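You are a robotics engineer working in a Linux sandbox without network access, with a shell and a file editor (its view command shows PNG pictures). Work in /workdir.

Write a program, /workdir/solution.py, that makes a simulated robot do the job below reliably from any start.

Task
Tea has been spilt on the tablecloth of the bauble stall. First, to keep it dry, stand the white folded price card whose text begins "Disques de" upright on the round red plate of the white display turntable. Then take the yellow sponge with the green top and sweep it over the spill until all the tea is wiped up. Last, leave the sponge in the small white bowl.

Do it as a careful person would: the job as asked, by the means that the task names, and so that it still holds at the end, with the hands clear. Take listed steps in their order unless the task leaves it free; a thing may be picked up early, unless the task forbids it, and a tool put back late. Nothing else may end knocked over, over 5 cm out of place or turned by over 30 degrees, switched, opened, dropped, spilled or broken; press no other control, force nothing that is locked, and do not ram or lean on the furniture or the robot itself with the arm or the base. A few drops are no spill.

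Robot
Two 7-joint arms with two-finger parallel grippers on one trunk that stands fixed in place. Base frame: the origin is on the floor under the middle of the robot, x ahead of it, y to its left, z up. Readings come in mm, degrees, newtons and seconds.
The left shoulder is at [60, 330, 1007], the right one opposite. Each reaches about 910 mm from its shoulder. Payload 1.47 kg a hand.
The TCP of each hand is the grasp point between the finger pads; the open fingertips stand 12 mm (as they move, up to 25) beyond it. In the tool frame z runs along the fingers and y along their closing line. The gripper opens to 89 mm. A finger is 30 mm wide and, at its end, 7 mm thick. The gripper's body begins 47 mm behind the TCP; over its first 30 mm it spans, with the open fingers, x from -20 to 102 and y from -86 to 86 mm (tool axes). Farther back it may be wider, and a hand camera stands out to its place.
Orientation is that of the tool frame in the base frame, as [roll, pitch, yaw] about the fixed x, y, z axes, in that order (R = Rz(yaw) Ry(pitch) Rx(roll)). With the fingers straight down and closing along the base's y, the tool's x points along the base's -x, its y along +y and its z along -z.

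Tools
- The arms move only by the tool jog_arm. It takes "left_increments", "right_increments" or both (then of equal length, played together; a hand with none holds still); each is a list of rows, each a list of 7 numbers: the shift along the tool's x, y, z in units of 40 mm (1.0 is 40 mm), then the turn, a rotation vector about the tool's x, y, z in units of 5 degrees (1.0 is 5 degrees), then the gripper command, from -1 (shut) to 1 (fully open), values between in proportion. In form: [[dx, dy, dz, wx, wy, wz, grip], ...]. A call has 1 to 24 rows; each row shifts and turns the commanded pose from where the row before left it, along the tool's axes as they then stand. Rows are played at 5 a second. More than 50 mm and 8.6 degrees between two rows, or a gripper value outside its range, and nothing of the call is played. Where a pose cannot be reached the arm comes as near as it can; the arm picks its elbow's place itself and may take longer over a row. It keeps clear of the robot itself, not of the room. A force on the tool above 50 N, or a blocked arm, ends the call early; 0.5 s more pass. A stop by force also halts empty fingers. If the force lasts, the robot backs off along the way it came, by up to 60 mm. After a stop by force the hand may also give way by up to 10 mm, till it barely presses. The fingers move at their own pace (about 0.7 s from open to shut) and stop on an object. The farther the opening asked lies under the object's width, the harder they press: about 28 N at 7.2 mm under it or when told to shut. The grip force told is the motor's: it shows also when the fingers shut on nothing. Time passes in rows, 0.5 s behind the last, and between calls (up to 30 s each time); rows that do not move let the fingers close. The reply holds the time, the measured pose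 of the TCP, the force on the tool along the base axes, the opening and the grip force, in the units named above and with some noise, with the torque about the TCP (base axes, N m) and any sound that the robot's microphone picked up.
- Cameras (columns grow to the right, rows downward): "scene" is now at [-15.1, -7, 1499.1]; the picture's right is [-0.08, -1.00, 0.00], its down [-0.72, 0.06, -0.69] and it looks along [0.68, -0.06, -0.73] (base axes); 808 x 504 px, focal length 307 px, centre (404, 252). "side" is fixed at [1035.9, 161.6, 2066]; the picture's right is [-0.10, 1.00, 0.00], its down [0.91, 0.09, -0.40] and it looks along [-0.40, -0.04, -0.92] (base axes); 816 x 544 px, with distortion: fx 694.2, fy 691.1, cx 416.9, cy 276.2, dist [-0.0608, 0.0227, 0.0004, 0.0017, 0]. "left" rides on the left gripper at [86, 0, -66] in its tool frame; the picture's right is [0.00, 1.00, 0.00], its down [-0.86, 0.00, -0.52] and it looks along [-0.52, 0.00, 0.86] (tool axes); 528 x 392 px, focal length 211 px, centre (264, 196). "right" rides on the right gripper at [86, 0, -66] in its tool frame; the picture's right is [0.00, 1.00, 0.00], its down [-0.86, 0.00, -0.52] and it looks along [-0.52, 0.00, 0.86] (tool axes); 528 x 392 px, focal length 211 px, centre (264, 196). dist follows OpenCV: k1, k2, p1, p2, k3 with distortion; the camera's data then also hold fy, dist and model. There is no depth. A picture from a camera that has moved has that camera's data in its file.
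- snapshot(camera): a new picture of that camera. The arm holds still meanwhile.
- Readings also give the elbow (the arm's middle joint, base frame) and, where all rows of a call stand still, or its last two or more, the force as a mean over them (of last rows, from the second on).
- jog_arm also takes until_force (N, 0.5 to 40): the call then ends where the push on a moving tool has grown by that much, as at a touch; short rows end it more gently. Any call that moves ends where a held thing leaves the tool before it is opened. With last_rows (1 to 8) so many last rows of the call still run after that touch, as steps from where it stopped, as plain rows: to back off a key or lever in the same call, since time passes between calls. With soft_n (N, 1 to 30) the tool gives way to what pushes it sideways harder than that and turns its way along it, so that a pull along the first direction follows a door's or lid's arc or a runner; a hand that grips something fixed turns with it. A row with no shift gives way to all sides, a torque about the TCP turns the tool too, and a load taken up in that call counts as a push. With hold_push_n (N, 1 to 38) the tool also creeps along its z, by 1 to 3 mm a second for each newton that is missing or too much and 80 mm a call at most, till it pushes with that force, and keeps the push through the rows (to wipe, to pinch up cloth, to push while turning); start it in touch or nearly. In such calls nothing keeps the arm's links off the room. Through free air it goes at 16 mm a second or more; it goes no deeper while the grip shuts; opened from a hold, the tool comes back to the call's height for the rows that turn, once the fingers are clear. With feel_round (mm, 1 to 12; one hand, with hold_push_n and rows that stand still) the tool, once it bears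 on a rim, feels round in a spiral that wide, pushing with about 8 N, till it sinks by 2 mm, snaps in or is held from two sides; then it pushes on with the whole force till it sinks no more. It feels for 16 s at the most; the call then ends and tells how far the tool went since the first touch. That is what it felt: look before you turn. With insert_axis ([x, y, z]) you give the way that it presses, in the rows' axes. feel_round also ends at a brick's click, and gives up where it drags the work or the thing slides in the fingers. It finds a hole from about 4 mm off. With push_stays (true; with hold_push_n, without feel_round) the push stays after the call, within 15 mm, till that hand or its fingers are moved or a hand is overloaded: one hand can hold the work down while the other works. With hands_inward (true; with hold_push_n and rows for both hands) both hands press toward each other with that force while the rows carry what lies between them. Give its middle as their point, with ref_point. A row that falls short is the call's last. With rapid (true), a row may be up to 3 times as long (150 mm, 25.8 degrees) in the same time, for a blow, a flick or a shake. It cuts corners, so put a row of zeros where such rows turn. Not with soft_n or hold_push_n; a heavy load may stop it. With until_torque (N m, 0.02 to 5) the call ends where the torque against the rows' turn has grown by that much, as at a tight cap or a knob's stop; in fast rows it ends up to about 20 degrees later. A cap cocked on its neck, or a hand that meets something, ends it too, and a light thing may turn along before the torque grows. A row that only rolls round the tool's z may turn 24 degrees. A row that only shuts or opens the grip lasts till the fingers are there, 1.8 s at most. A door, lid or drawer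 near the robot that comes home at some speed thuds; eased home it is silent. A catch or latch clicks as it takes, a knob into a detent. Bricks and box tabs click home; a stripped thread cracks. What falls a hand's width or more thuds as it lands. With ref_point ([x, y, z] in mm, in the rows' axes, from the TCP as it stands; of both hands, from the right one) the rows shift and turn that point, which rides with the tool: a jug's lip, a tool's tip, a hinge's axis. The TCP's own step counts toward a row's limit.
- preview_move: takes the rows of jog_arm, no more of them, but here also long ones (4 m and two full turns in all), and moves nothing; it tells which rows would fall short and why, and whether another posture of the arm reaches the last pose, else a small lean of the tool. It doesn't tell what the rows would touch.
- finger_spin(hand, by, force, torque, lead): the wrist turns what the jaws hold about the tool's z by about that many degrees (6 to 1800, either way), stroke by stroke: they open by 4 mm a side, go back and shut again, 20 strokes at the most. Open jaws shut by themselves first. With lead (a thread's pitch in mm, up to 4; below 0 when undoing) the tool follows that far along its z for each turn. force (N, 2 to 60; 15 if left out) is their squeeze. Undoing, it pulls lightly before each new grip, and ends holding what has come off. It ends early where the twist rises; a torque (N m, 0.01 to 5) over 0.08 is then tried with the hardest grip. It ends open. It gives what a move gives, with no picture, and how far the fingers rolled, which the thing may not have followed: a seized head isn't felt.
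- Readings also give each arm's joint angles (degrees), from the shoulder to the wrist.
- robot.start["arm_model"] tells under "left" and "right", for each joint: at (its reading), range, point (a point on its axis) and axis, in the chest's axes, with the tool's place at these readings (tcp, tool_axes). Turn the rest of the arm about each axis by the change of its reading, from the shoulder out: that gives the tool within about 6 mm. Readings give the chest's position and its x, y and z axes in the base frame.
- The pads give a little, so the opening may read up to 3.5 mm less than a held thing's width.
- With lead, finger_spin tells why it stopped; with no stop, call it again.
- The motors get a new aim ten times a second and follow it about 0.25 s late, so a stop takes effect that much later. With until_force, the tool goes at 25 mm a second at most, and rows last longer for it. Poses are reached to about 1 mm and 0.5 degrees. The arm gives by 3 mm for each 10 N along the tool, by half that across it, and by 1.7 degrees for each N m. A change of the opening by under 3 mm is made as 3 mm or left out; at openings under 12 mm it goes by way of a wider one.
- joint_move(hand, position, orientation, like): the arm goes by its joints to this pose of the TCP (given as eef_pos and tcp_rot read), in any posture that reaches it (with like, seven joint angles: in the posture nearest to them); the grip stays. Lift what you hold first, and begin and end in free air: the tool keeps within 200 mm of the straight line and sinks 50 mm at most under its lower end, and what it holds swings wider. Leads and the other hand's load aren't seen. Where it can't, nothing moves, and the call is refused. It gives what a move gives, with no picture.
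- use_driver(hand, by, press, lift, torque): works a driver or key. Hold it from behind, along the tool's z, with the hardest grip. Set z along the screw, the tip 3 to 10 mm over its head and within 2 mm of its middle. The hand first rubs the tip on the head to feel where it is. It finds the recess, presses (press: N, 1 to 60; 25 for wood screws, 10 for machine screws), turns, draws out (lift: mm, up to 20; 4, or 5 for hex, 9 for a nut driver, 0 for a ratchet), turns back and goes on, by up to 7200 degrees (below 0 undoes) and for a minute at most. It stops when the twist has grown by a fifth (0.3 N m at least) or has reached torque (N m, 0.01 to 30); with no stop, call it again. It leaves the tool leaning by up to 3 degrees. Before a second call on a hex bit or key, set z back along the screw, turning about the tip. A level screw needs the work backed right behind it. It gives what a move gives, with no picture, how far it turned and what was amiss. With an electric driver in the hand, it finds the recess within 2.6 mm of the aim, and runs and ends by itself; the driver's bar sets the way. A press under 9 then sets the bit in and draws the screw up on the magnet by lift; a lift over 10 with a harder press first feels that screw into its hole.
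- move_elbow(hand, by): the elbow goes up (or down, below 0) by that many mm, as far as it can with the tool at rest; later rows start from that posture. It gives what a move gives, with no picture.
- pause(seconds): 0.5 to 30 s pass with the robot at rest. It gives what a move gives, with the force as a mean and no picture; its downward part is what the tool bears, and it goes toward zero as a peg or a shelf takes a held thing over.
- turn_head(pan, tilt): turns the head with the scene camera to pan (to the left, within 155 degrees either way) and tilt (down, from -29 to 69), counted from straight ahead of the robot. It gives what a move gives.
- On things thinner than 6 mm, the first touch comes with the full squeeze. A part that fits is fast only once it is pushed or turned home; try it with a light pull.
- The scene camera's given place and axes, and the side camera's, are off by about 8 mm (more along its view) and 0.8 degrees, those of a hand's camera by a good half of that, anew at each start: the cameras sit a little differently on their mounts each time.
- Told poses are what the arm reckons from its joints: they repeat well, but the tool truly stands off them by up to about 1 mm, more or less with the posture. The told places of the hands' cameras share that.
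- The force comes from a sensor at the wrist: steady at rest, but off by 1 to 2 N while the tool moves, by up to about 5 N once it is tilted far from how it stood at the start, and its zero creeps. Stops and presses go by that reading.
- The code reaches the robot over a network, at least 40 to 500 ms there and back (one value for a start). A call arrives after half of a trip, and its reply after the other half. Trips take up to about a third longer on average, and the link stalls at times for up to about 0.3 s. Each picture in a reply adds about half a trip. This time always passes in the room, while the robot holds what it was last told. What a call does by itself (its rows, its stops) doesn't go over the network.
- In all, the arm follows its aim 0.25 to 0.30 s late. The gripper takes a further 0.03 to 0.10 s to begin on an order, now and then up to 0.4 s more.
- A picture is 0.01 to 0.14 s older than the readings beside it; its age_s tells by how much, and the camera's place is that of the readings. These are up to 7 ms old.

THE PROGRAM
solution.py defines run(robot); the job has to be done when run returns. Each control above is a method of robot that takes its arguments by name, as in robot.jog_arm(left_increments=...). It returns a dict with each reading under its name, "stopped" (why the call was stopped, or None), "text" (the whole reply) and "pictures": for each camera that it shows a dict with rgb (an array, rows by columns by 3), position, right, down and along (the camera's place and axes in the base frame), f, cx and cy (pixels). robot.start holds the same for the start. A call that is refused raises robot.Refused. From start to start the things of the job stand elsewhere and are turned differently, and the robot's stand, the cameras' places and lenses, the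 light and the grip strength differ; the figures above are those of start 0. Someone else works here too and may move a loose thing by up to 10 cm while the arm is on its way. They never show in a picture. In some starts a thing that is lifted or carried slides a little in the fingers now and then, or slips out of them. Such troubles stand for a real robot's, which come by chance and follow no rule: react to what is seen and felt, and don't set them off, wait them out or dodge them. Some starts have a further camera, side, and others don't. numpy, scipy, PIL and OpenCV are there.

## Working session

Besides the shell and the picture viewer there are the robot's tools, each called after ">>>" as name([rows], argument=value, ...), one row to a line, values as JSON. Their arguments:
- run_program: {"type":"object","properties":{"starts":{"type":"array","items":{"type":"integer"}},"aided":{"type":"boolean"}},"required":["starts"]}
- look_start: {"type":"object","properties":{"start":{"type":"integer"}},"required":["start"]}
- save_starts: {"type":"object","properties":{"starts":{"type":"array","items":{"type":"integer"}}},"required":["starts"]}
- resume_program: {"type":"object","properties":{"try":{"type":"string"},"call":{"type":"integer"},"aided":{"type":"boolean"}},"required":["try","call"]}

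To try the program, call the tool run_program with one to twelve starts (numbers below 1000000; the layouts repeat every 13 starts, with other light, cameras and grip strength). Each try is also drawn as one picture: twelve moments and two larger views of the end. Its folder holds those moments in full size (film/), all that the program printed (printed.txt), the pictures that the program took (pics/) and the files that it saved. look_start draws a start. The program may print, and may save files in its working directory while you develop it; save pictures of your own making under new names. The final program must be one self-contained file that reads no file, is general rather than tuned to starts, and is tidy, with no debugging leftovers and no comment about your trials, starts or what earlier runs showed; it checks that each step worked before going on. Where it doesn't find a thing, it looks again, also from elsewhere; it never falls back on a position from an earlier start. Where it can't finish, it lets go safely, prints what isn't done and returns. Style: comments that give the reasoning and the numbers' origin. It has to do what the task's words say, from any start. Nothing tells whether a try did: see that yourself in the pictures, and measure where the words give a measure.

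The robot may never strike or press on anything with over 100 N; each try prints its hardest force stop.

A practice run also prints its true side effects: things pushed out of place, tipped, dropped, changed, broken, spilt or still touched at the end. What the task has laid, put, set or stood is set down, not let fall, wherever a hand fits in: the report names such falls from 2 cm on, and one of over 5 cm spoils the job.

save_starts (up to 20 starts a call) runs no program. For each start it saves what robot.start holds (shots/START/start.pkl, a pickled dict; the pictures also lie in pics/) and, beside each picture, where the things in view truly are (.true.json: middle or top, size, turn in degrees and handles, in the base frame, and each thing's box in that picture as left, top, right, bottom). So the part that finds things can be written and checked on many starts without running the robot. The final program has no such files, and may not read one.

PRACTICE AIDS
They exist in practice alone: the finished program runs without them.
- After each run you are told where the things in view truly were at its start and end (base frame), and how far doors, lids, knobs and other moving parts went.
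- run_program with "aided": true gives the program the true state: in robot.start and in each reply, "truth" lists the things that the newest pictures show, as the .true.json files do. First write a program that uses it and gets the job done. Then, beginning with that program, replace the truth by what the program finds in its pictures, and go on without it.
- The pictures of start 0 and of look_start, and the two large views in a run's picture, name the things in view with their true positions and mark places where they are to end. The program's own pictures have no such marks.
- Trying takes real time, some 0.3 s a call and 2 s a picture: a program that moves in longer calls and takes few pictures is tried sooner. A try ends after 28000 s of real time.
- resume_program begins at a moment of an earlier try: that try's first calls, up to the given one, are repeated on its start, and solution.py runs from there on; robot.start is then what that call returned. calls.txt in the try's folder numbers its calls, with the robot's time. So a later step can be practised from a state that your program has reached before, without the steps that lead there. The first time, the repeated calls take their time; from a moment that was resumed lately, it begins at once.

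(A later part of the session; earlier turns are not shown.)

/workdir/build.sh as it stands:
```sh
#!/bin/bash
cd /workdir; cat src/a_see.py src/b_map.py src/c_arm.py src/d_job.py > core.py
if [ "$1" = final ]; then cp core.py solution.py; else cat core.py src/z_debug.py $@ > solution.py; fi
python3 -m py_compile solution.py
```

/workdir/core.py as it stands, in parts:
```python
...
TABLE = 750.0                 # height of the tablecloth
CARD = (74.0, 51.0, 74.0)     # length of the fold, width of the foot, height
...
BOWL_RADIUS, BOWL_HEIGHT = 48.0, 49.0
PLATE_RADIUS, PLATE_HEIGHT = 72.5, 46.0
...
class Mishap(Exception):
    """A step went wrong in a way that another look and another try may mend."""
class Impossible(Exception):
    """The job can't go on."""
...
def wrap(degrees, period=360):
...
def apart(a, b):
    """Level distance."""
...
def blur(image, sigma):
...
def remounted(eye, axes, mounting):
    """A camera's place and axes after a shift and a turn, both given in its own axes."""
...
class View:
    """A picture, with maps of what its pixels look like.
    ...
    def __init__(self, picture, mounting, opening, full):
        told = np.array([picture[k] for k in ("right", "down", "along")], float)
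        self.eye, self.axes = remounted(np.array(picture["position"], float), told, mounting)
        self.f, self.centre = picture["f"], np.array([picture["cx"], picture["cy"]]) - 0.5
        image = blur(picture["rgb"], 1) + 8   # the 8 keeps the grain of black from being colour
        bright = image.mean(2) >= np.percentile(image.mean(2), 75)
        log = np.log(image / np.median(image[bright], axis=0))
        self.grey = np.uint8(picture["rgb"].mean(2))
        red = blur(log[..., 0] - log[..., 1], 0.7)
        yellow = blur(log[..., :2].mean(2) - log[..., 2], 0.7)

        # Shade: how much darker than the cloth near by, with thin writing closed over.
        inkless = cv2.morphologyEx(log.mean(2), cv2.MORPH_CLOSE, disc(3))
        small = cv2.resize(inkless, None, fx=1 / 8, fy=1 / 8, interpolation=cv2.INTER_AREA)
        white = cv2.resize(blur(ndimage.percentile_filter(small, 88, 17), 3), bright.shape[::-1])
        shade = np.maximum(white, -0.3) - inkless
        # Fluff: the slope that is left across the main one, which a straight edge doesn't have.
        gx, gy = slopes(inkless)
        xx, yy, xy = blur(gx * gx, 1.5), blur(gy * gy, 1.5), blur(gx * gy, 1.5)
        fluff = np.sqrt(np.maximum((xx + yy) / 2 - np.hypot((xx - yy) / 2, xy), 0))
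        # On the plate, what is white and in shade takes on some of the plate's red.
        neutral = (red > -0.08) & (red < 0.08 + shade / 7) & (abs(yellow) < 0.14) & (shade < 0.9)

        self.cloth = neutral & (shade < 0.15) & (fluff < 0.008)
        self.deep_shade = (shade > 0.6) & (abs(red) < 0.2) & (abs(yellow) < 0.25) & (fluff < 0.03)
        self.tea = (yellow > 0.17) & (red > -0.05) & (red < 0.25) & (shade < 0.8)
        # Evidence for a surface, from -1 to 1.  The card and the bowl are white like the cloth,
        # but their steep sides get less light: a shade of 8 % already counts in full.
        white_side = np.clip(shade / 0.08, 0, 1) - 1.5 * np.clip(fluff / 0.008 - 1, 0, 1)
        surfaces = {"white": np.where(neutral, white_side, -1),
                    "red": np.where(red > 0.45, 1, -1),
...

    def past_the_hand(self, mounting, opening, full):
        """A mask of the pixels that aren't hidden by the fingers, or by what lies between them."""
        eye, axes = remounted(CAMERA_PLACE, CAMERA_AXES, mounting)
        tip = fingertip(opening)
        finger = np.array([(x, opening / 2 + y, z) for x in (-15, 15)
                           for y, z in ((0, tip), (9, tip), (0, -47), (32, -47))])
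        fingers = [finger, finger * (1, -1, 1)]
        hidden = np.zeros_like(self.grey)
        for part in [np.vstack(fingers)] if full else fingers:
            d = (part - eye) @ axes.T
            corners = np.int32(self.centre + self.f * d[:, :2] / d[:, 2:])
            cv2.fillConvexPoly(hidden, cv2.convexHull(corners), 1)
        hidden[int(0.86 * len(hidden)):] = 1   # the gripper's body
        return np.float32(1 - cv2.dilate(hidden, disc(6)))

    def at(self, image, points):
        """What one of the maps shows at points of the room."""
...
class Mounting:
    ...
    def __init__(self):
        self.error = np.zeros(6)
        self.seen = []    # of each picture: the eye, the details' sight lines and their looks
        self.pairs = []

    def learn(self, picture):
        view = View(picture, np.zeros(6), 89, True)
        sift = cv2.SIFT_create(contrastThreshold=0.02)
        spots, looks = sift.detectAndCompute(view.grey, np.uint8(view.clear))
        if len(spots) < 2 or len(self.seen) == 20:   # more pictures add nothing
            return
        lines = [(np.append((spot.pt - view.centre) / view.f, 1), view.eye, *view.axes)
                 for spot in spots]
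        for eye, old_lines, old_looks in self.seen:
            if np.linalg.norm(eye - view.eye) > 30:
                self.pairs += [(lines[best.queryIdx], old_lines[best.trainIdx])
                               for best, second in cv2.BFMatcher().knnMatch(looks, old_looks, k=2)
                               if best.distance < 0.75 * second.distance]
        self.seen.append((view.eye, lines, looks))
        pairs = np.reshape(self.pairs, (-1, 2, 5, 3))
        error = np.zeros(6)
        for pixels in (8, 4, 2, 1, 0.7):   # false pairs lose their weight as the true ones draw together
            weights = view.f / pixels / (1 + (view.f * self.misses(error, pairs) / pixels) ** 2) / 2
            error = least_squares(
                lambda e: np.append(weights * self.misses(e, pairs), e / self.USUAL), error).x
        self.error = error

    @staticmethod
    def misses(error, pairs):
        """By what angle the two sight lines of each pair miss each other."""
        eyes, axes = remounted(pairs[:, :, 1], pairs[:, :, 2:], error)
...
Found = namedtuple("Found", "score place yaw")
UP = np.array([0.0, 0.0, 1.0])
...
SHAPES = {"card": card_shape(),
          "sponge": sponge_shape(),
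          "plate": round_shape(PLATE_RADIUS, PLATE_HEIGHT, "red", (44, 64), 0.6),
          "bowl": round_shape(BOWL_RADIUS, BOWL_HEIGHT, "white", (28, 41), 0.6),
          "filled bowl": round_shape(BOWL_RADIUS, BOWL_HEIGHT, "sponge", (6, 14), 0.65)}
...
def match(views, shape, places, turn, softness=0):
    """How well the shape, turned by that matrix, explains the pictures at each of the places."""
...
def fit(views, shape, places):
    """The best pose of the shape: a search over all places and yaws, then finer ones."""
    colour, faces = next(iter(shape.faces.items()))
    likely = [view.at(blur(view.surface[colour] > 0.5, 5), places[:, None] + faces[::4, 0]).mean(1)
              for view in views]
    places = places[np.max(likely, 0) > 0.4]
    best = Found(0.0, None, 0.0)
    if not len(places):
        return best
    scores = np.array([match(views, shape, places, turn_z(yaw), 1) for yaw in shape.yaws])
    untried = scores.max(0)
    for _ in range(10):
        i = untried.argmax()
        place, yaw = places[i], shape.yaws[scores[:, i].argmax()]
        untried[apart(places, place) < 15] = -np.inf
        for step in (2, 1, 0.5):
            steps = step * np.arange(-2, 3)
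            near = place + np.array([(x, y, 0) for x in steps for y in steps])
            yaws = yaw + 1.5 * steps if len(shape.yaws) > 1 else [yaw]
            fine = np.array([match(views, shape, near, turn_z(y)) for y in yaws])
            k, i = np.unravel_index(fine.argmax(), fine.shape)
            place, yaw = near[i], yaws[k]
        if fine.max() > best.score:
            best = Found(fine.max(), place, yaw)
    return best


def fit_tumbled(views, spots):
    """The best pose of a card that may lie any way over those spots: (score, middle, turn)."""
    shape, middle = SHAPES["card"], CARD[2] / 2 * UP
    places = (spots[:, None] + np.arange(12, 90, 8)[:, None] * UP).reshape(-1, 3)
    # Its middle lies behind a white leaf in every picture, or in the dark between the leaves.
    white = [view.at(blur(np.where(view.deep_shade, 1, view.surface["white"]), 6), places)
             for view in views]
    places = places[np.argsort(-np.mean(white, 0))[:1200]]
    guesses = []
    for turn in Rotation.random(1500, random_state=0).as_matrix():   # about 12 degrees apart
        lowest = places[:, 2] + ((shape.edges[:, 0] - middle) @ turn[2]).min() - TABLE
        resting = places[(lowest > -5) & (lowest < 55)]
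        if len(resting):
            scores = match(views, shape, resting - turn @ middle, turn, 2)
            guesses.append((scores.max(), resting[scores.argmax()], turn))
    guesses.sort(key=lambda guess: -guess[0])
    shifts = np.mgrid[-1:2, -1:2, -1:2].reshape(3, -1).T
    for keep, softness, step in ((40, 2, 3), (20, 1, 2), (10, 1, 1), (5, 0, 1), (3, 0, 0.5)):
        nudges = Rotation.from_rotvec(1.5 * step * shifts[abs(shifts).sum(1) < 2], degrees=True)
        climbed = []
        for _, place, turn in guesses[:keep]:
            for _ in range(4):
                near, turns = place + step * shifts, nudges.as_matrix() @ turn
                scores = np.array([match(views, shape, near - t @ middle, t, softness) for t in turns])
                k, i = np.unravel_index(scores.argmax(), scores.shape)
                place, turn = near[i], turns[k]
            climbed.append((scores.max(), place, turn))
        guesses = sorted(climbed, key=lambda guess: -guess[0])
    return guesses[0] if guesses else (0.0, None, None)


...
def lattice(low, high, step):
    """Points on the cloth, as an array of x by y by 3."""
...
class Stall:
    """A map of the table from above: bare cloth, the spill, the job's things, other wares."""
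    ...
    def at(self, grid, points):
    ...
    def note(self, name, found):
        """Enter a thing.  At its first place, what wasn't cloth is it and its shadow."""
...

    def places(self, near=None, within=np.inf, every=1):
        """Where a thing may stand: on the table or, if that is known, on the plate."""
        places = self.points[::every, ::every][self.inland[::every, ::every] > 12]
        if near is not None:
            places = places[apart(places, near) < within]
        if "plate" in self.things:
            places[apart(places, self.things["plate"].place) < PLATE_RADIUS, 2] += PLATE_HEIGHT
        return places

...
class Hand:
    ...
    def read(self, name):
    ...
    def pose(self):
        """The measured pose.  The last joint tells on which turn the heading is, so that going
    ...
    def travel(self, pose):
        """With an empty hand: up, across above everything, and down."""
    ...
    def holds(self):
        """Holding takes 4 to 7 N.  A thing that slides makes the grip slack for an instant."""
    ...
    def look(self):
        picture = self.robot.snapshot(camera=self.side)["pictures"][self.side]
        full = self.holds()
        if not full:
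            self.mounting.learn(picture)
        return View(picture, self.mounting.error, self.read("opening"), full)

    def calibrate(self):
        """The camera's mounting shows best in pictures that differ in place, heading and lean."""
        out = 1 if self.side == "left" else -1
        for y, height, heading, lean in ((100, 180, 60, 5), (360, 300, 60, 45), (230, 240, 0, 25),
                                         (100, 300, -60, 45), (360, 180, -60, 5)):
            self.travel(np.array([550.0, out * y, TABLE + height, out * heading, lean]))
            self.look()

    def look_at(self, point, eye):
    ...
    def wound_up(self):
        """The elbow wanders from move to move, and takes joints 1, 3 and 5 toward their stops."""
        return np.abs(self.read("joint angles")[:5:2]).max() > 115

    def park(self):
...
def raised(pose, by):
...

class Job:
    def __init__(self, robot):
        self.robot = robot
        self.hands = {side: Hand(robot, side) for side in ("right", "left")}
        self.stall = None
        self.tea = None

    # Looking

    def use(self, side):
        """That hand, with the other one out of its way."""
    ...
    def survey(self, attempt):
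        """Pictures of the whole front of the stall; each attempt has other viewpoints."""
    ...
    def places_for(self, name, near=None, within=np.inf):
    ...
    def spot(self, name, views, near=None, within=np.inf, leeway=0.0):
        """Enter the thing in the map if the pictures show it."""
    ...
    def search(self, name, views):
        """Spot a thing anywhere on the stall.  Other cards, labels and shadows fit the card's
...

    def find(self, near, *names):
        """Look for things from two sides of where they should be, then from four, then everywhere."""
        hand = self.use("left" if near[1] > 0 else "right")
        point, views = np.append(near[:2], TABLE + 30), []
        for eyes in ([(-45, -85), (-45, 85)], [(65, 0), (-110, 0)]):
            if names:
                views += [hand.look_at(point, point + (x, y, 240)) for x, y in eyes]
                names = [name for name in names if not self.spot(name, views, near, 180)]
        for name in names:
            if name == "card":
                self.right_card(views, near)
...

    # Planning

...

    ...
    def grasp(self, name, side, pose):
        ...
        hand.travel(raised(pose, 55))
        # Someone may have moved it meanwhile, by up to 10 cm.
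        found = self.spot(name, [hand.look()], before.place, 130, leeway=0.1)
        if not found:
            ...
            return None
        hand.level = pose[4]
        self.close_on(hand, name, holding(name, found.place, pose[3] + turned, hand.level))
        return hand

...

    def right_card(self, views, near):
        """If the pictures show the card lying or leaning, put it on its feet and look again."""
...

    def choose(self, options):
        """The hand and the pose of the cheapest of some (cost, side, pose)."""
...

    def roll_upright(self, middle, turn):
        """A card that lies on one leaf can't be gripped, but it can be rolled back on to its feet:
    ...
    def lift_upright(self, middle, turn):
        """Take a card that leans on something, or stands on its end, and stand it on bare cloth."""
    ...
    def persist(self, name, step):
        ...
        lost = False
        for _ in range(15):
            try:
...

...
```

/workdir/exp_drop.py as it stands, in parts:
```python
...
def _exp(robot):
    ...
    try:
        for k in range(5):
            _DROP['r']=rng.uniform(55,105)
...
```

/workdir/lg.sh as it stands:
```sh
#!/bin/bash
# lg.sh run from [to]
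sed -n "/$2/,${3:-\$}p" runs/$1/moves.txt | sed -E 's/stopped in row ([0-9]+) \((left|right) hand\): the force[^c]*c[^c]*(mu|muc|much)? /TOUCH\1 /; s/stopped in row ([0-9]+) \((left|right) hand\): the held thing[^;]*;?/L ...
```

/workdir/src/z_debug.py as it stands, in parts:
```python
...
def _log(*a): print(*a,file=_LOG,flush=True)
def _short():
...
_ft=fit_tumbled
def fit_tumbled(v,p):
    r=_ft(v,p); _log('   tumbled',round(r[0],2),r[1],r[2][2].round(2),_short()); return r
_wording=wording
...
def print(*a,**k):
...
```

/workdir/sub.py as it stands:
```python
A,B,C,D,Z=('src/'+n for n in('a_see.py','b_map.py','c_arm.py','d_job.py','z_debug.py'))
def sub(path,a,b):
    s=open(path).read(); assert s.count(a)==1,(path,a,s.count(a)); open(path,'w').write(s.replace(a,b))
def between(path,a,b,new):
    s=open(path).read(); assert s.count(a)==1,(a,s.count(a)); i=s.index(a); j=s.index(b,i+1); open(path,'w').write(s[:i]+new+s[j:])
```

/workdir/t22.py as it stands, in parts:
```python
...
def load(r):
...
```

```bash
cd /workdir && ./lg.sh 028_start24 'tumbled 0.79 .689' '/^279 /' | grep -v "mounting\|joint_move\|pause" | cut -c1-170 | sed 's/ s\[.*//'
```

```text
   tumbled 0.79 [689. 533. 762.] [-0.02 -0.93 -0.36] c[688,533,762]y4.0t109
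236 t577.2 l 3  [493,369,1030] [179,-41,30] [-0,-0,0] 62.1 0.0 q [130,45,-130,150,30,26,8]  
237 t579.6 l 7  [409,529,1029] [180,0,20] [-0,-0,0] 62.1 0.1 q [117,16,-151,121,8,73,-16]  
239 t586.7 l 12  [689,502,850] [179,-0,92] [0,0,0] 30.0 0.1 q [-2,44,-19,74,14,63,69]  
240 t588.7 l 6 {3} [690,500,824] [179,-0,92] [-0,-0,0] 30.0 0.0 q [-2,45,-18,76,15,60,69]  
241 t592.8 l 16 {'hold_push_n': 3} [690,500,818] [179,-0,92] [0,-0,1] 30.3 0.1 q [-2,46,-18,76,15,59,69]  
242 t598.4 l 24 {'hold_push_n': 3} [691,466,802] [179,0,91] [0,-0,0] 30.0 0.0 q [0,46,-17,79,15,57,71]  
243 t603.5 l 24 {4} [693,446,811] [-179,0,92] [0,0,1] 30.0 0.0 q [2,45,-17,79,14,57,73] TOUCH21 c[688,531,762]y4.0t109
244 t605.3 l 5  [692,447,871] [-180,-0,92] [-0,-0,0] 30.0 0.1 q [2,40,-19,77,13,64,74]  
>> Looking again: the card had tumbled
247 t610.0 l 3  [692,447,870] [-180,-0,92] [-0,-0,0] 62.1 0.1 q [2,40,-18,76,13,64,74]  
248 t611.4 l 3  [692,446,914] [-180,-0,92] [0,-0,0] 62.1 0.0 q [2,38,-19,73,12,70,75]  
249 t614.9 l 13  [614,355,918] [179,-34,10] [0,-0,0] 62.1 0.0 q [12,4,-16,134,-20,7,27]  
250 snap left pic 54 c[688,531,762]y4.0t109
251 t618.1 l 5  [601,522,922] [-179,-26,10] [0,-0,0] 62.1 0.0 q [-8,8,-11,124,15,21,-22]  
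252 snap left pic 55 c[688,531,762]y4.0t109
   fit card 2 0.60 [689.  517.5 750. ] 2.2 err [  1.  -13] -1.8 0.7s
253 t620.9 l 4  [678,433,946] [180,-5,10] [0,0,0] 62.1 0.2 q [-1,28,-11,84,5,63,-2]  
254 snap left pic 56 c[688,531,762]y4.0t109
255 t625.4 l 6  [567,444,912] [179,-44,10] [0,-0,0] 62.1 0.1 q [-66,2,50,149,-10,-14,5]  
256 snap left pic 57 c[688,531,762]y4.0t109
   fit card 4 0.57 [807.5 371.5 750. ] 147.8 err [ 119.5 -159] -36.2 1.3s
   tumbled 0.89 [688.5 531.5 762] [-0.    0.95 -0.3 ] c[688,531,762]y4.0t109
257 t659.2 l 16  [691,497,850] [179,-0,93] [0,-0,0] 30.0 0.1 q [11,50,-41,73,33,67,62]  
258 t661.4 l 6 {3} [690,496,823] [179,0,93] [-0,-0,0] 30.0 0.1 q [11,51,-40,75,34,65,61]  
259 t665.4 l 16 {'hold_push_n': 3} [691,496,819] [179,0,93] [0,-0,2] 30.3 0.0 q [11,52,-39,75,34,64,61]  
260 t671.1 l 24 {'hold_push_n': 3} [692,464,815] [179,0,93] [-0,-1,2] 30.3 0.4 q [14,51,-39,77,34,63,64]  
261 t674.2 l 24 {4} [694,449,810] [179,0,93] [-0,-0,0] 30.0 0.1 q [15,51,-39,78,34,62,65] TOUCH12 c[689,496,794]y4.0t29
262 t676.1 l 5  [693,450,871] [-179,0,93] [0,-0,0] 30.0 0.0 q [15,47,-40,74,30,69,67]  
>> Looking again: the card had tumbled
265 t680.7 l 3  [693,450,871] [-179,0,93] [0,-0,0] 62.1 0.1 q [15,47,-40,74,30,69,67]  
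266 t682.2 l 3  [693,450,914] [179,0,93] [0,-0,0] 62.1 0.0 q [15,44,-41,71,29,74,68]  
267 t685.7 l 13  [615,359,917] [-179,-34,10] [0,0,0] 62.1 0.1 q [41,6,-44,135,-5,6,14]  
268 snap left pic 58 c[689,496,794]y4.0t29
269 t688.2 l 5  [601,526,922] [179,-26,11] [-0,0,0] 62.1 0.0 q [12,10,-33,123,25,22,-29]  
270 snap left pic 59 c[689,496,794]y4.0t29
   fit card 2 0.64 [689.5 489.  750. ] 7.8 err [ 0.5 -7. ] 3.8 0.6s
271 t691.9 l 4  [678,436,945] [-179,-5,10] [0,-0,0] 62.1 0.1 q [15,31,-33,84,18,64,-9]  
272 snap left pic 60 c[689,496,794]y4.0t29
273 t696.1 l 6  [570,445,914] [-179,-43,10] [0,-0,0] 62.1 0.1 q [78,26,-86,136,103,17,-83]  
274 snap left pic 61 c[689,496,794]y4.0t29
   fit card 4 0.61 [685.5 513.5 750. ] 3.2 err [-3.5 17] -0.8 1.3s
   tumbled 1.0 [690. 496. 795.] [-0.   -0.48  0.87] c[689,496,794]y4.0t29
275 t726.6 l 6  [690,496,892] [179,-10,4] [-0,-0,0] 80.1 0.0 q [27,51,-63,84,53,65,-39]  
276 t727.8 l 1  [689,496,869] [-179,-10,4] [0,-0,0] 80.1 0.1 q [28,53,-63,86,56,63,-40]  
277 t730.4 l 8 {4} [690,496,823] [-180,-10,4] [0,-0,0] 80.1 0.0 q [26,56,-59,87,59,58,-42]  
278 t734.3 l 13  [691,495,823] [179,-9,4] [-0,-0,0] 18.9 0.1 q [26,56,-59,87,58,59,-42] LEFT10 the comma c[684,496,787]y6.0t0
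```

```bash
cd /workdir && export OMP_NUM_THREADS=1 OPENBLAS_NUM_THREADS=1; python3 - <<'EOF'
from sub import *
sub(A,'''        told = np.array([picture[k] for k in ("right", "down", "along")], float)
        self.eye, self.axes = remounted(np.array(picture["position"], float), told, mounting)
''','''        self.told = np.array([picture[k] for k in ("position", "right", "down", "along")], float)
        self.mount(mounting)
''')
sub(A,'''    def past_the_hand(self''','''    def mount(self, mounting):
        self.eye, self.axes = remounted(self.told[0], self.told[1:], mounting)

    def past_the_hand(self''')
sub(A,'''        # On the plate, what is white and in shade takes on some of the plate's red.
        neutral = (red > -0.08) & (red < 0.08 + shade / 7) & (abs(yellow) < 0.14) & (shade < 0.9)
''','''        # What is white and stands on the plate takes on up to a third of the plate's red.
        tint = np.where(blur(red > 0.45, 15) > 0.05, 0.3, 0.08 + shade / 7)
        neutral = (red > -0.08) & (red < tint) & (abs(yellow) < 0.14) & (shade < 0.9)
''')
between(A,'''        self.seen = []    # of each''','''        pairs = np.reshape''','''        self.seen = []   # of each picture: its view, the details' sight lines and their looks
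        self.pairs = []

    def learn(self, view):
        if len(self.seen) == 20:   # more pictures add nothing
            return
        sift = cv2.SIFT_create(contrastThreshold=0.02)
        spots, looks = sift.detectAndCompute(view.grey, np.uint8(view.clear))
        if len(spots) < 2:
            return
        lines = [(np.append((spot.pt - view.centre) / view.f, 1), *view.told) for spot in spots]
        for old, old_lines, old_looks in self.seen:
            if np.linalg.norm(old.eye - view.eye) > 30:
                self.pairs += [(lines[best.queryIdx], old_lines[best.trainIdx])
                               for best, second in cv2.BFMatcher().knnMatch(looks, old_looks, k=2)
                               if best.distance < 0.75 * second.distance]
        self.seen.append((view, lines, looks))
''')
sub(A,'''        self.error = error

''','''        self.error = error
        for old, _, _ in self.seen:
            old.mount(error)

''')
between(A,'def fit_tumbled(','    shifts = np.mgrid','''def fit_tumbled(views, spots, floor):
    """The best pose of a card that may lie any way over those spots: (score, middle, turn)."""
    shape, middle = SHAPES["card"], CARD[2] / 2 * UP
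    outline = shape.edges[::3, 0] - middle

    def best_guesses(turns, places_for):
        guesses = []
        for turn in turns:
            places = places_for(turn)
            points = places[:, None] + outline @ turn.T
            gap = (points[..., 2] - floor(points)).min(1)
            places = places[(gap > -5) & (gap < 45)]   # on something, and not sunk into it
            if len(places):
                scores = match(views, shape, places - turn @ middle, turn, 2)
                guesses.append((scores.max(), places[scores.argmax()], turn))
        return sorted(guesses, key=lambda guess: -guess[0])[:20]

    # On a level place it stands on its feet, lies on a leaf or stands on its end.
    on_leaf = 90 + np.degrees(np.arctan2(CARD[1] / 2, CARD[2]))
    level = [(*tilt, yaw) for tilt in ((0, 0), (on_leaf, 0), (0, 90)) for yaw in range(0, 360, 10)]
    guesses = best_guesses(Rotation.from_euler("xyz", level, degrees=True).as_matrix(),
                           lambda turn: spots - (outline @ turn[2]).min() * UP)
    # Leaning on something it may be turned any way, which takes a shorter list of places: those
    # that lie behind a white leaf, or in the dark between the leaves, in every picture.
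    places = (spots[:, None] + np.arange(20, 90, 8)[:, None] * UP).reshape(-1, 3)
    white = [view.at(blur(np.where(view.deep_shade, 1, view.surface["white"]), 6), places)
             for view in views]
    places = places[np.argsort(-np.mean(white, 0))[:1200]]
    turns = Rotation.random(1500, random_state=0).as_matrix()   # about 12 degrees apart
    guesses += best_guesses(turns, lambda turn: places)

''')
sub(A,'''                scores = np.array([match(views, shape, near - t @ middle, t, softness) for t in turns])
''','''                scores = np.array([match(views, shape, near - t @ middle, t, softness) for t in turns])
                points = near[:, None] + outline @ turn.T
                scores -= np.maximum((floor(points) - points[..., 2]).max(1) - 3, 0) / 50
''')
sub(B,'''    def places(self, near''','''    def floor(self, points):
        """How low a card can get at those points.  It is too large to go deep into the bowl."""
        plate, bowl = (apart(points, self.things[name].place) for name in ("plate", "bowl"))
        return TABLE + np.maximum(PLATE_HEIGHT * (plate < PLATE_RADIUS - 3),
                                  BOWL_HEIGHT / 2 * (bowl < BOWL_RADIUS - 3))

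    def places(self, near''')
between(C,'''        full = self.holds()
''','''    def calibrate''','''        full = self.holds()
        view = View(picture, self.mounting.error, self.read("opening"), full)
        if not full:
            self.mounting.learn(view)
        return view

''')
sub(C,'''        for y, height, heading, lean in ((100, 180, 60, 5), (360, 300, 60, 45), (230, 240, 0, 25),
                                         (100, 300, -60, 45), (360, 180, -60, 5)):''','''        for y, height, heading, lean in ((30, 180, 50, 5), (230, 300, 50, 45), (130, 240, 0, 25),
                                         (30, 300, -60, 45), (230, 180, -60, 5)):''')
sub(C,'''        """The elbow wanders from move to move, and takes joints 1, 3 and 5 toward their stops."""
        return np.abs(self.read("joint angles")[:5:2]).max() > 115
''','''        """The elbow wanders from move to move, and takes joints 1, 3 and 5 toward their stops;
        so does a wrist that has bent through to its other side."""
        joints = self.read("joint angles")
        return np.abs(joints[:5:2]).max() > 115 or joints[5] < -15
''')
between(D,'    def find(self, near','    # Planning','''    def around(self, near):
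        """Pictures of a place: from two sides and then, if they are asked for, from four."""
        point, views = np.append(near[:2], TABLE + 30), []
        for eyes in ([(-45, -85), (-45, 85)], [(65, 0), (-110, 0)]):
            for x, y in eyes:
                hand = self.use("left" if near[1] > 0 else "right")
                views.append(hand.look_at(point, point + (x, y, 240)))
            yield views

    def find(self, near, *names):
        """Look for things where they should be, and then everywhere."""
        for views in self.around(near):
            names = [name for name in names if not self.spot(name, views, near, 180)]
            if not names:
                return
        for name in names:
            if name == "card" and self.right_card(views, near, 220):
                continue
            for attempt in range(3):
                surveyed = self.survey(attempt)
                if self.search(name, surveyed) or name == "card" and self.right_card(surveyed, near, 2000):
                    break
            else:
                raise Impossible(f"the {name} isn't to be seen anywhere")

''')
between(D,'''        # Someone may have moved it meanwhile''','''        hand.level = pose[4]''','''        # Someone may have moved it meanwhile.  From straight above, the white card shows only
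        # faintly, so any doubt is settled by a proper look.
        found = fit([hand.look()], SHAPES[name], self.places_for(name, before.place, 40))
        if found.score < 0.55 or moved(before, found):
            self.find(before.place, name)
            found = self.stall.things[name]
            if moved(before, found):
                return None
            self.use(side).travel(raised(pose, 55))
        self.stall.note(name, found)
''')
sub(D,'''pose[3] + turned, hand.level))''','''heading, hand.level))''')
sub(D,'''        hand.level = pose[4]
''','''        hand.level, heading = pose[4], pose[3] + wrap(found.yaw - pose[3], 180)
''')
sub(D,'''class Job:''','''def moved(before, now):
    return apart(before.place, now.place) > 12 or abs(wrap(before.yaw - now.yaw, 180)) > 10


class Job:''')
between(D,'    def right_card(','    def choose(','''    def right_card(self, views, near, within):
        """Tell whether the pictures show the card.  If it lies or leans, it is put on its feet,
        and has to be looked for anew."""
        stall = self.stall
        score, middle, turn = fit_tumbled(views, stall.places(near, within, every=2), stall.floor)
        if score > 0.6 and (apart(middle, near) > 60 or within > 300):   # then look from close by
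            *_, views = self.around(middle)
            score, middle, turn = fit_tumbled(views, stall.places(middle, 60, every=2), stall.floor)
        if score < 0.72:
            return False
        foot = np.append(middle[:2], stall.floor(middle))
        if turn[2, 2] > np.cos(np.radians(7)) and abs(middle[2] - foot[2] - CARD[2] / 2) < 7:
            stall.note("card", Found(score, foot, np.degrees(np.arctan2(turn[1, 0], turn[0, 0]))))
            return True
        if abs(turn[2, 1]) > 0.55:   # over by a third of a right angle, it can't right itself
            self.roll_upright(middle, turn)
        elif turn[2, 2] > -0.3:
            self.lift_upright(middle, turn)
        else:
            raise Impossible("the card is stuck upside down")
        raise Mishap("the card had tumbled")

''')
sub(D,'for _ in range(15):','for _ in range(25):')
sub(D,'''        for _ in range(10):
            holder''','''        for _ in range(6):
            holder''')
sub(Z,'''def fit_tumbled(v,p):
    r=_ft(v,p); _log('   tumbled',round(r[0],2),r[1],r[2][2].round(2),_short()); return r''','''def fit_tumbled(v,p,f):
    t0=_time.process_time(); r=_ft(v,p,f); _log('   tumbled',round(r[0],2),r[1],r[2][2].round(2),_short()[:32],round(_time.process_time()-t0),'s'); return r''')
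EOF
./build.sh; cat > t25.py <<'EOF'
from t22 import *
import sys
def one(a):
    r,pr=a
    if r[:3] in('017','020'): L,M=load(r)
    else: L=pickle.load(open(f'runs/{r}/log.pkl','rb'))
    V=[S.View(L[i]['pic'],L[i]['mount'] if 'mount' in L[i] else M[L[i]['hand']],62,False) for i in pr]; T=L[pr[1]]['truth']; t=T['christmas disc price card']
    c=np.array(t['centre']); P=S.lattice(c[:2]-380,c[:2]+380,10).reshape(-1,3); t0=time.time()
    near=V[0].eye[:2]+(45,85); P=P[(S.apart(P,near)<220)&(P[:,0]>490)]
    st=S.Stall.__new__(S.Stall); st.things={'plate':S.Found(1,np.array(T['turntable']['top']),0),'bowl':S.Found(1,np.array(T['weighing bowl']['centre']),0)}
    P[S.apart(P,T['turntable']['top'])<72.5,2]+=46
    s,m,R=S.fit_tumbled(V,P,st.floor)
    s2,m2,R2=S.fit_tumbled(V,P[S.apart(P,c)>90],st.floor)
    return f"{r} {len(V)} {c} {t['yaw']} {t['tilt']} {s:.2f} {m} {np.degrees(np.arccos(R[2,2])).round()} {R[2]} {round(time.time()-t0,1)} false {s2:.2f} {m2}"
if __name__=='__main__':
    for a in [('028_start24',(100,101,102,103)),('028_start24',(104,105,106,107)),('022_start18',(23,24,25,26)),('020_start18',(20,21,22,23)),('017_start18',(11,12,13,14)),('017_start19',(19,20,21,22)),('017_start20',(15,16,17,18))]: print(one(a),flush=True)
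EOF
python3 t25.py
```

```text
028_start24 4 [686. 541. 762.] -174.0 109 0.83 [686.   541.5  763.55] 108.0 [-0.    0.95 -0.31] 68.3 false 0.73 [638.  179.5 791. ]
028_start24 4 [686. 541. 762.] -174.0 109 0.65 [614.  275.5 801.5] 85.0 [0.74 0.67 0.08] 59.1 false 0.65 [614.  275.5 801.5]
022_start18 4 [674. 215. 787.] -127.0 90 0.88 [674.5 214.5 786. ] 88.0 [-1.    0.01  0.03] 61.9 false 0.69 [571.5 116.  790. ]
020_start18 4 [653. -66. 810.] 78.0 19 0.85 [654.5 -65.5 806. ] 19.0 [-0.04  0.32  0.95] 76.5 false 0.65 [590.   91.5 809. ]
017_start18 4 [578. 297. 833.] -12.0 0 0.94 [578.5 298.  833. ] 3.0 [0.06 0.   1.  ] 63.7 false 0.72 [571. 120. 788.]
017_start19 4 [581. 373. 762.] -173.0 109 0.94 [582.   372.5  762.55] 108.0 [-0.    0.95 -0.31] 78.3 false 0.60 [677. 524. 820.]
017_start20 4 [653. 171. 762.] -10.0 109 0.86 [653.   170.5  763.05] 108.0 [-0.01  0.95 -0.31] 71.1 false 0.66 [569.5 320.5 799.5]
```

```bash
cd /workdir && python3 - <<'EOF'
from sub import *
between(B,'    def floor(self','    def places(self','''    def floor(self, points):
        """How low a card can get at those points.  It is too large to reach the bowl's bottom."""
        plate, bowl = (apart(points, self.things[name].place) for name in ("plate", "bowl"))
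        hollow = BOWL_HEIGHT * (1 + 2 * (bowl / BOWL_RADIUS) ** 2) / 3
        return TABLE + np.maximum(PLATE_HEIGHT * (plate < PLATE_RADIUS - 3),
                                  hollow * (bowl < BOWL_RADIUS))

''')
sub(D,'''        if score < 0.72:
            return False''','''        if score < 0.75:   # the bowl or the turntable's corner may pass for a card with up to 0.7
            return False''')
sub(A,'shape.edges[::3, 0] - middle','shape.edges[::2, 0] - middle')
s=open('exp_drop.py').read().replace('range(5)','range(3)').replace('k<4','k<2'); open('exp_drop.py','w').write(s)
EOF
./build.sh exp_drop.py
```

```text
(no output)
```

>>> run_program(starts=[25,27,28], aided=true)

```text
start 25: the program ran to its end; ended at 1182 s after 401 calls; force stops 0; side effects: sponge was laid on the spill, not wiped over it; picture: runs/029_start25/film.png
truly, at the start (base frame, mm): christmas disc price card middle [511.0, -295.0, 787.0], turned 92.0 degrees; turntable top [565.0, 547.0, 796.0], turned -152.0 degrees; sponge middle [500.0, 33.0, 766.0]; weighing bowl middle [485.0, 305.0, 774.0], turned 176.0 degrees; bauble middle [691.0, -97.0, 814.0], turned -27.0 degrees; bauble cap middle [707.0, -65.0, 823.0], turned -27.0 degrees; turntable plate middle [565.0, 547.0, 792.0], turned to 0.0 degrees (shut 0.0, open 360.0); bauble middle [699.0, 20.0, 786.0], turned -25.0 degrees
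truly, at the end (base frame, mm): christmas disc price card middle [565.0, 552.0, 833.0], turned 80.0 degrees; turntable top [562.0, 553.0, 796.0], turned -151.0 degrees; sponge middle [500.0, 33.0, 766.0]; weighing bowl middle [485.0, 305.0, 774.0], turned 176.0 degrees; turntable switch middle [529.0, 628.0, 767.0], slid to 0.0 (shut 0.0, open 14.0); turntable plate middle [562.0, 553.0, 792.0], turned to 0.1 degrees (shut 0.0, open 360.0); display turntable middle [562.0, 553.0, 768.0], turned -152.0 degrees; bauble cap middle [593.0, -630.0, 830.0], turned -56.0 degrees; wooden peg middle [413.0, -463.0, 746.0], turned -90.0 degrees; eighteen euro price card middle [485.0, -598.0, 753.0], turned -86.0 degrees; bauble middle [579.0, -622.0, 797.0], turned -56.0 degrees; cash box key middle [721.0, 727.0, 790.0], turned to 0.0 degrees (shut 0.0, open 90.0); acrylic disc middle [550.0, -506.0, 751.0], turned -70.0 degrees; acrylic disc middle [517.0, -403.0, 751.0], turned -60.0 degrees; speckled card stand middle [589.0, -610.0, 761.0], turned -89.0 degrees; bauble cap middle [592.0, -745.0, 831.0], turned -64.0 degrees
truly, parts that move: turntable plate turns from 0 (shut) to 360 (open) degrees: 0 at the start, 0 to 1.4 on the way, 0.1 at the end; cash box key turns from 0 (shut) to 90 (open) degrees: 0 at the start, 0 to 0 on the way, 0 at the end; cash box lid turns from 0 (shut) to 105 (open) degrees: -0 at the start, -0 to -0 on the way, -0 at the end; turntable switch slides from 0 (shut) to 14 (open) mm: 0 at the start, 0 to 0 on the way, 0 at the end
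Looking again: injected drop
Looking again: the card had tumbled
Looking again: the card had tumbled
Looking again: the card had tumbled
Looking again: the card had tumbled
Looking again: the card had tumbled
Looking again: the card had tumbled
Looking again: the card had tumbled
Looking again: injected drop
Looking again: injected drop
Looking again: the card had tumbled

start 27: the program ran to its end; ended at 813 s after 342 calls; force stops 0; side effects: bead bowl was pushed out of place; sponge was laid on the spill, not wiped over it; picture: runs/029_start27/film.png
truly, at the start (base frame, mm): christmas disc price card middle [516.0, -231.0, 787.0], turned -59.0 degrees; turntable top [638.0, 385.0, 796.0], turned 72.0 degrees; sponge middle [710.0, 200.0, 766.0]; weighing bowl middle [560.0, 200.0, 774.0], turned -90.0 degrees; bauble middle [741.0, -46.0, 814.0], turned -27.0 degrees; turntable plate middle [638.0, 385.0, 792.0], turned to 0.0 degrees (shut 0.0, open 360.0); bauble cap middle [757.0, -15.0, 823.0], turned -27.0 degrees; acrylic disc middle [644.0, -287.0, 751.0], turned -52.0 degrees; display turntable middle [638.0, 385.0, 768.0], turned 72.0 degrees; acrylic disc middle [567.0, -353.0, 751.0], turned -60.0 degrees; bauble middle [770.0, -153.0, 787.0], turned -32.0 degrees; bauble middle [753.0, -223.0, 790.0], turned -33.0 degrees; bauble cap middle [773.0, -193.0, 797.0], turned -33.0 degrees; bauble cap middle [788.0, -123.0, 794.0], turned -32.0 degrees; bauble middle [749.0, 70.0, 786.0], turned -25.0 degrees; wooden peg middle [463.0, -413.0, 746.0], turned -90.0 degrees
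truly, at the end (base frame, mm): christmas disc price card middle [650.0, 406.0, 833.0], turned 140.0 degrees; turntable top [647.0, 404.0, 796.0], turned 66.0 degrees; sponge middle [714.0, 198.0, 766.0]; weighing bowl middle [807.0, 255.0, 780.0], turned -106.0 degrees; turntable plate middle [647.0, 404.0, 792.0], turned to -17.7 degrees (shut 0.0, open 360.0); display turntable middle [647.0, 404.0, 768.0], turned 84.0 degrees; turntable switch middle [727.0, 388.0, 767.0], slid to 0.0 (shut 0.0, open 14.0); eighteen euro price card middle [535.0, -548.0, 753.0], turned -86.0 degrees; wooden peg middle [463.0, -413.0, 746.0], turned -90.0 degrees; bauble middle [629.0, -572.0, 797.0], turned -56.0 degrees; acrylic disc middle [600.0, -456.0, 751.0], turned -70.0 degrees; speckled card stand middle [639.0, -560.0, 761.0], turned -89.0 degrees; bauble middle [630.0, -688.0, 797.0], turned -64.0 degrees; acrylic disc middle [567.0, -353.0, 751.0], turned -60.0 degrees; wooden sledge middle [928.0, 471.0, 820.0], turned -34.0 degrees; dotted card stand middle [636.0, -682.0, 761.0], turned -95.0 degrees
truly, parts that move: turntable plate turns from 0 (shut) to 360 (open) degrees: 0 at the start, -17.7 to 0.4 on the way, -17.7 at the end; turntable switch slides from 0 (shut) to 14 (open) mm: 0 at the start, 0 to 0 on the way, 0 at the end; cash box key turns from 0 (shut) to 90 (open) degrees: 0 at the start, 0 to 0 on the way, 0 at the end; cash box lid turns from 0 (shut) to 105 (open) degrees: -0 at the start, -0 to -0 on the way, -0 at the end
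Looking again: injected drop
Looking again: the card slipped out of the fingers
Looking again: the card slipped out of the fingers
Looking again: the card had tumbled
Looking again: stopped in row 6 (left hand): the held thing left the tool; the commanded pose is now the measu
Looking again: stopped in row 16 (left hand): the held thing left the tool; the commanded pose is now the meas
Looking again: injected drop
Looking again: stopped in row 3 (left hand): the held thing left the tool; the commanded pose is now the measu
Looking again: injected drop
Looking again: stopped in row 24 (left hand): the held thing left the tool; the commanded pose is now the meas

start 28: the program ran to its end; ended at 716 s after 283 calls; force stops 0; side effects: sponge was laid on the spill, not wiped over it; picture: runs/029_start28/film.png
truly, at the start (base frame, mm): christmas disc price card middle [461.0, -222.0, 787.0], turned -93.0 degrees; turntable top [514.0, 434.0, 796.0], turned -45.0 degrees; sponge middle [468.0, 103.0, 766.0]; weighing bowl middle [608.0, 152.0, 774.0], turned -112.0 degrees; turntable switch middle [452.0, 381.0, 767.0], slid to 0.0 (shut 0.0, open 14.0); turntable plate middle [514.0, 434.0, 792.0], turned to 0.0 degrees (shut 0.0, open 360.0); bauble middle [691.0, -96.0, 814.0], turned -27.0 degrees; display turntable middle [514.0, 434.0, 768.0], turned -45.0 degrees; bauble cap middle [707.0, -65.0, 823.0], turned -27.0 degrees; bauble middle [699.0, 20.0, 786.0], turned -25.0 degrees; bauble middle [720.0, -203.0, 787.0], turned -32.0 degrees; bauble cap middle [738.0, -173.0, 794.0], turned -32.0 degrees; bauble cap middle [714.0, 51.0, 795.0], turned -25.0 degrees; bauble cap middle [723.0, -243.0, 797.0], turned -33.0 degrees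; bauble middle [703.0, -273.0, 790.0], turned -33.0 degrees; acrylic disc middle [594.0, -337.0, 751.0], turned -52.0 degrees
truly, at the end (base frame, mm): christmas disc price card middle [517.0, 442.0, 833.0], turned -101.0 degrees; turntable top [514.0, 436.0, 796.0], turned -53.0 degrees; sponge middle [468.0, 103.0, 766.0]; weighing bowl middle [608.0, 152.0, 774.0], turned -112.0 degrees; turntable plate middle [514.0, 436.0, 792.0], turned to -8.2 degrees (shut 0.0, open 360.0); display turntable middle [514.0, 436.0, 768.0], turned -45.0 degrees; turntable switch middle [451.0, 383.0, 767.0], slid to 0.0 (shut 0.0, open 14.0); wooden peg middle [413.0, -463.0, 746.0], turned -90.0 degrees; eighteen euro price card middle [485.0, -598.0, 753.0], turned -86.0 degrees; bauble middle [579.0, -622.0, 797.0], turned -56.0 degrees; acrylic disc middle [550.0, -506.0, 751.0], turned -70.0 degrees; acrylic disc middle [517.0, -403.0, 751.0], turned -60.0 degrees; speckled card stand middle [589.0, -610.0, 761.0], turned -89.0 degrees; bauble cap middle [592.0, -745.0, 831.0], turned -64.0 degrees; bauble middle [580.0, -738.0, 797.0], turned -64.0 degrees; acrylic disc middle [619.0, -441.0, 751.0], turned -62.0 degrees
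truly, parts that move: turntable switch slides from 0 (shut) to 14 (open) mm: 0 at the start, 0 to 0 on the way, 0 at the end; turntable plate turns from 0 (shut) to 360 (open) degrees: 0 at the start, -8.3 to 0 on the way, -8.2 at the end; cash box key turns from 0 (shut) to 90 (open) degrees: 0 at the start, 0 to 0 on the way, 0 at the end; cash box lid turns from 0 (shut) to 105 (open) degrees: -0 at the start, -0 to -0 on the way, -0 at the end
Looking again: injected drop
Looking again: the card had tumbled
Looking again: stopped in row 3 (left hand): the held thing left the tool; the commanded pose is now the measu
Looking again: stopped in row 7 (left hand): the held thing left the tool; the commanded pose is now the measu
Looking again: injected drop
Looking again: the card had tumbled
Looking again: injected drop
Looking again: the card had tumbled
Looking again: stopped in row 12 (left hand): the held thing left the tool; the commanded pose is now the meas
```

```bash
cd /workdir; cat > mv.py <<'EOF'
"""mv.py run: where bowl/plate/sponge truth changes"""
import sys,re
L=open(f'runs/{sys.argv[1]}/moves.txt').read().split('\n'); last={}
for l in L:
    for k,v in re.findall(r' ([bps])\[(-?\d+,-?\d+),',l):
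        v=eval(v)
        if k in last and max(abs(v[0]-last[k][0]),abs(v[1]-last[k][1]))>2 and (k!='s' or len(sys.argv)>2): print(l.split()[0],k,last[k],'->',v)
        if k not in last or max(abs(v[0]-last[k][0]),abs(v[1]-last[k][1]))>2: last[k]=v
EOF
python3 mv.py 029_start27; python3 ev.py 029_start27 | cut -c1-150; python3 mv.py 029_start25; python3 ev.py 029_start25 | cut -c1-150 | grep -v "fit card"
```

```text
80 b (560, 200) -> (563, 231)
94 b (563, 231) -> (569, 231)
112 b (569, 231) -> (576, 246)
112 p (638, 385) -> (641, 393)
113 b (576, 246) -> (578, 249)
143 b (578, 249) -> (591, 264)
143 p (641, 393) -> (647, 403)
146 b (591, 264) -> (818, 248)
147 b (818, 248) -> (811, 243)
159 b (811, 243) -> (807, 255)
== 029_start27
 w0.78 w0.24
 plan card left [516 -230 817 -62 20] None
>> DROP at [635. 330. 878.] r 65 c[624,243,788]y150.0t93 s[7
>> Looking again: injected drop
 fit card 2 0.51 e36
 fit card 4 0.45 e57
   tumbled 0.78 [619.5 244.  788. ] [-1.    0.03 -0.  ] c[619,246,787]y-144.0t90 s[710,2 33 s
   tumbled 0.79 [620.5 245.5 787.5] [-1.   -0.01 -0.01] c[619,246,787]y-144.0t90 s[710,2 24 s
>> Looking again: the card slipped out of the fingers
 fit card 2 0.65 e51
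 fit card 4 0.58 e53
   tumbled 0.82 [623.5 266.  788.5] [-1.    0.    0.03] c[622,267,787]y-73.0t90 s[710,20 24 s
   tumbled 0.81 [626.  266.5 785. ] [-1.    0.03  0.  ] c[622,267,787]y-73.0t90 s[710,20 24 s
>> Looking again: the card slipped out of the fingers
 fit card 2 0.61 e46
 fit card 4 0.57 e53
   tumbled 0.76 [639.  277.  791.5] [-1.    0.   -0.01] c[638,280,787]y-53.0t90 s[710,20 29 s
   tumbled 0.77 [642.5 277.5 787. ] [-1.    0.05 -0.02] c[638,280,787]y-53.0t90 s[710,20 27 s
>> Looking again: the card had tumbled
 plan card left [767 334 816 13 15] None
168l [707 348 877] F1 o14.8 LEFT c[766,337,787]y15.0t0 s[714,198,766] 
>>  hand): the held thing left the tool; the com
 plan card left [768 337 816 15 15] None
 fit card 1 0.42 e18
 plan card left [822 354 817 17 30] None
 plan card left [822 354 817 17 30] None
>> STANDS c[645,404,833]y51.0t0 s[714,198,766] b[807,255,780
 plan card left [646 404 859 51 0] None
208l [634 427 875] F0 o14.8 LEFT c[639,420,833]y-50.0t0 s[714,198,766] 
>> t hand): the held thing left the tool; the co
 plan card left [641 421 859 -50 0] None
 plan card left [580 560 813 20 0] None
234l [576 558 860] F1 o14.8 LEFT c[580,560,787]y8.0t0 s[714,198,766] 
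>> DROP at [619. 456. 874.] r 86 c[580,560,787]y8.0t0 s[714,
>> Looking again: injected drop
 plan card left [581 560 813 8 0] None
>> STANDS c[648,402,833]y-60.0t0 s[714,198,766] b[807,255,78
 plan card left [650 403 859 -60 0] None
 plan card left [550 540 813 20 0] None
274l [552 539 853] F0 o15.9 LEFT c[552,541,787]y19.0t0 s[714,198,766] 
>>  hand): the held thing left the tool; the com
 plan card left [553 542 813 18 0] None
>> DROP at [589. 466. 874.] r 104 c[527,533,787]y43.0t90 s[7
>> Looking again: injected drop
 fit card 2 0.47 e241
 fit card 4 0.44 e30
   tumbled 0.8 [527.5 534.  789. ] [-1.   -0.01  0.03] c[527,533,787]y43.0t90 s[714,198 39 s
   tumbled 0.94 [528.5 533.  785.5] [ 1.    0.01 -0.  ] c[527,533,787]y43.0t90 s[714,198 29 s
316l [554 552 832] F2 o14.8 LEFT c[540,543,787]y-154.0t0 s[714,198,766] 
>> t hand): the held thing left the tool; the co
 plan card left [540 544 813 26 0] None
>> STANDS c[650,406,833]y140.0t0 s[714,198,766] b[807,255,78
Fmax 6.4
120 p (565, 547) -> (563, 551)
== 029_start25
 w0.27 w0.82
 plan card left [510 -295 817 -88 35] None
>> DROP at [570. 491. 878.] r 55 c[635,393,762]y5.0t109 s[50
>> Looking again: injected drop
   tumbled 0.78 [637.5        392.5        762.05437081] [ 0.01  0.95 -0.33] c[635,392,762]y5.0t109 s[500,33, 32 s
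   tumbled 0.93 [636.5 393.  763.5] [-0.   -0.95 -0.32] c[635,392,762]y5.0t109 s[500,33, 33 s
>> Looking again: the card had tumbled
   tumbled 0.87 [638.         375.5        762.05437081] [-0.    0.95 -0.31] c[636,376,762]y7.0t109 s[500,33, 32 s
   tumbled 0.93 [638. 376. 763.] [-0.01 -0.95 -0.31] c[636,376,762]y7.0t109 s[500,33, 33 s
>> Looking again: the card had tumbled
   tumbled 0.87 [637.         378.         762.55437081] [-0.    0.95 -0.31] c[635,378,762]y7.0t109 s[500,33, 35 s
   tumbled 0.96 [637.  377.5 762.5] [-0.01 -0.95 -0.31] c[635,378,762]y7.0t109 s[500,33, 34 s
>> Looking again: the card had tumbled
   tumbled 0.84 [638.         367.         764.05437081] [-0.    0.95 -0.31] c[636,366,762]y8.0t109 s[500,33, 34 s
   tumbled 0.93 [638.  366.5 763. ] [ 0.01  0.95 -0.32] c[636,366,762]y8.0t109 s[500,33, 35 s
>> Looking again: the card had tumbled
   tumbled 0.85 [639.         355.5        762.05437081] [-0.    0.95 -0.31] c[637,355,762]y8.0t109 s[500,33, 34 s
   tumbled 0.92 [639.         355.5        762.55437081] [-0.    0.95 -0.31] c[637,355,762]y8.0t109 s[500,33, 35 s
>> Looking again: the card had tumbled
   tumbled 0.87 [638.5        343.5        763.55437081] [ 0.01  0.95 -0.31] c[636,343,762]y8.0t109 s[500,33, 34 s
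   tumbled 0.91 [638.5 343.  762.5] [ 0.01  0.95 -0.33] c[636,343,762]y8.0t109 s[500,33, 32 s
>> Looking again: the card had tumbled
   tumbled 0.85 [638.         329.5        762.55437081] [-0.    0.95 -0.31] c[636,329,762]y7.0t109 s[500,33, 31 s
   tumbled 0.92 [638.         329.         763.55437081] [-0.    0.95 -0.31] c[636,329,762]y7.0t109 s[500,33, 34 s
>> Looking again: the card had tumbled
 plan card left [630 364 813 15 0] None
>> STANDS c[568,542,833]y-60.0t0 s[500,33,766] b[485,305,774
 plan card left [570 542 859 -59 0] None
 plan card left [600 390 813 10 0] None
>> DROP at [605. 475. 874.] r 102 c[616,449,787]y108.0t0 s[5
>> Looking again: injected drop
 plan card left [618 450 815 -72 10] None
>> STANDS c[564,556,833]y120.0t0 s[500,33,766] b[485,305,774
 plan card left [566 556 859 -60 0] None
 plan card left [610 390 813 10 0] None
>> DROP at [592. 501. 874.] r 82 c[586,376,762]y39.0t109 s[5
>> Looking again: injected drop
   tumbled 0.83 [587.         376.5        762.05437081] [ 0.01  0.92 -0.39] c[586,376,762]y39.0t109 s[500,33 34 s
   tumbled 0.94 [588.  376.5 762.5] [-0.   -0.95 -0.31] c[586,376,762]y39.0t109 s[500,33 31 s
>> Looking again: the card had tumbled
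 plan card left [556 416 816 42 15] None
>> STANDS c[565,552,833]y80.0t0 s[500,33,766] b[485,305,774]
Fmax 3.6
```

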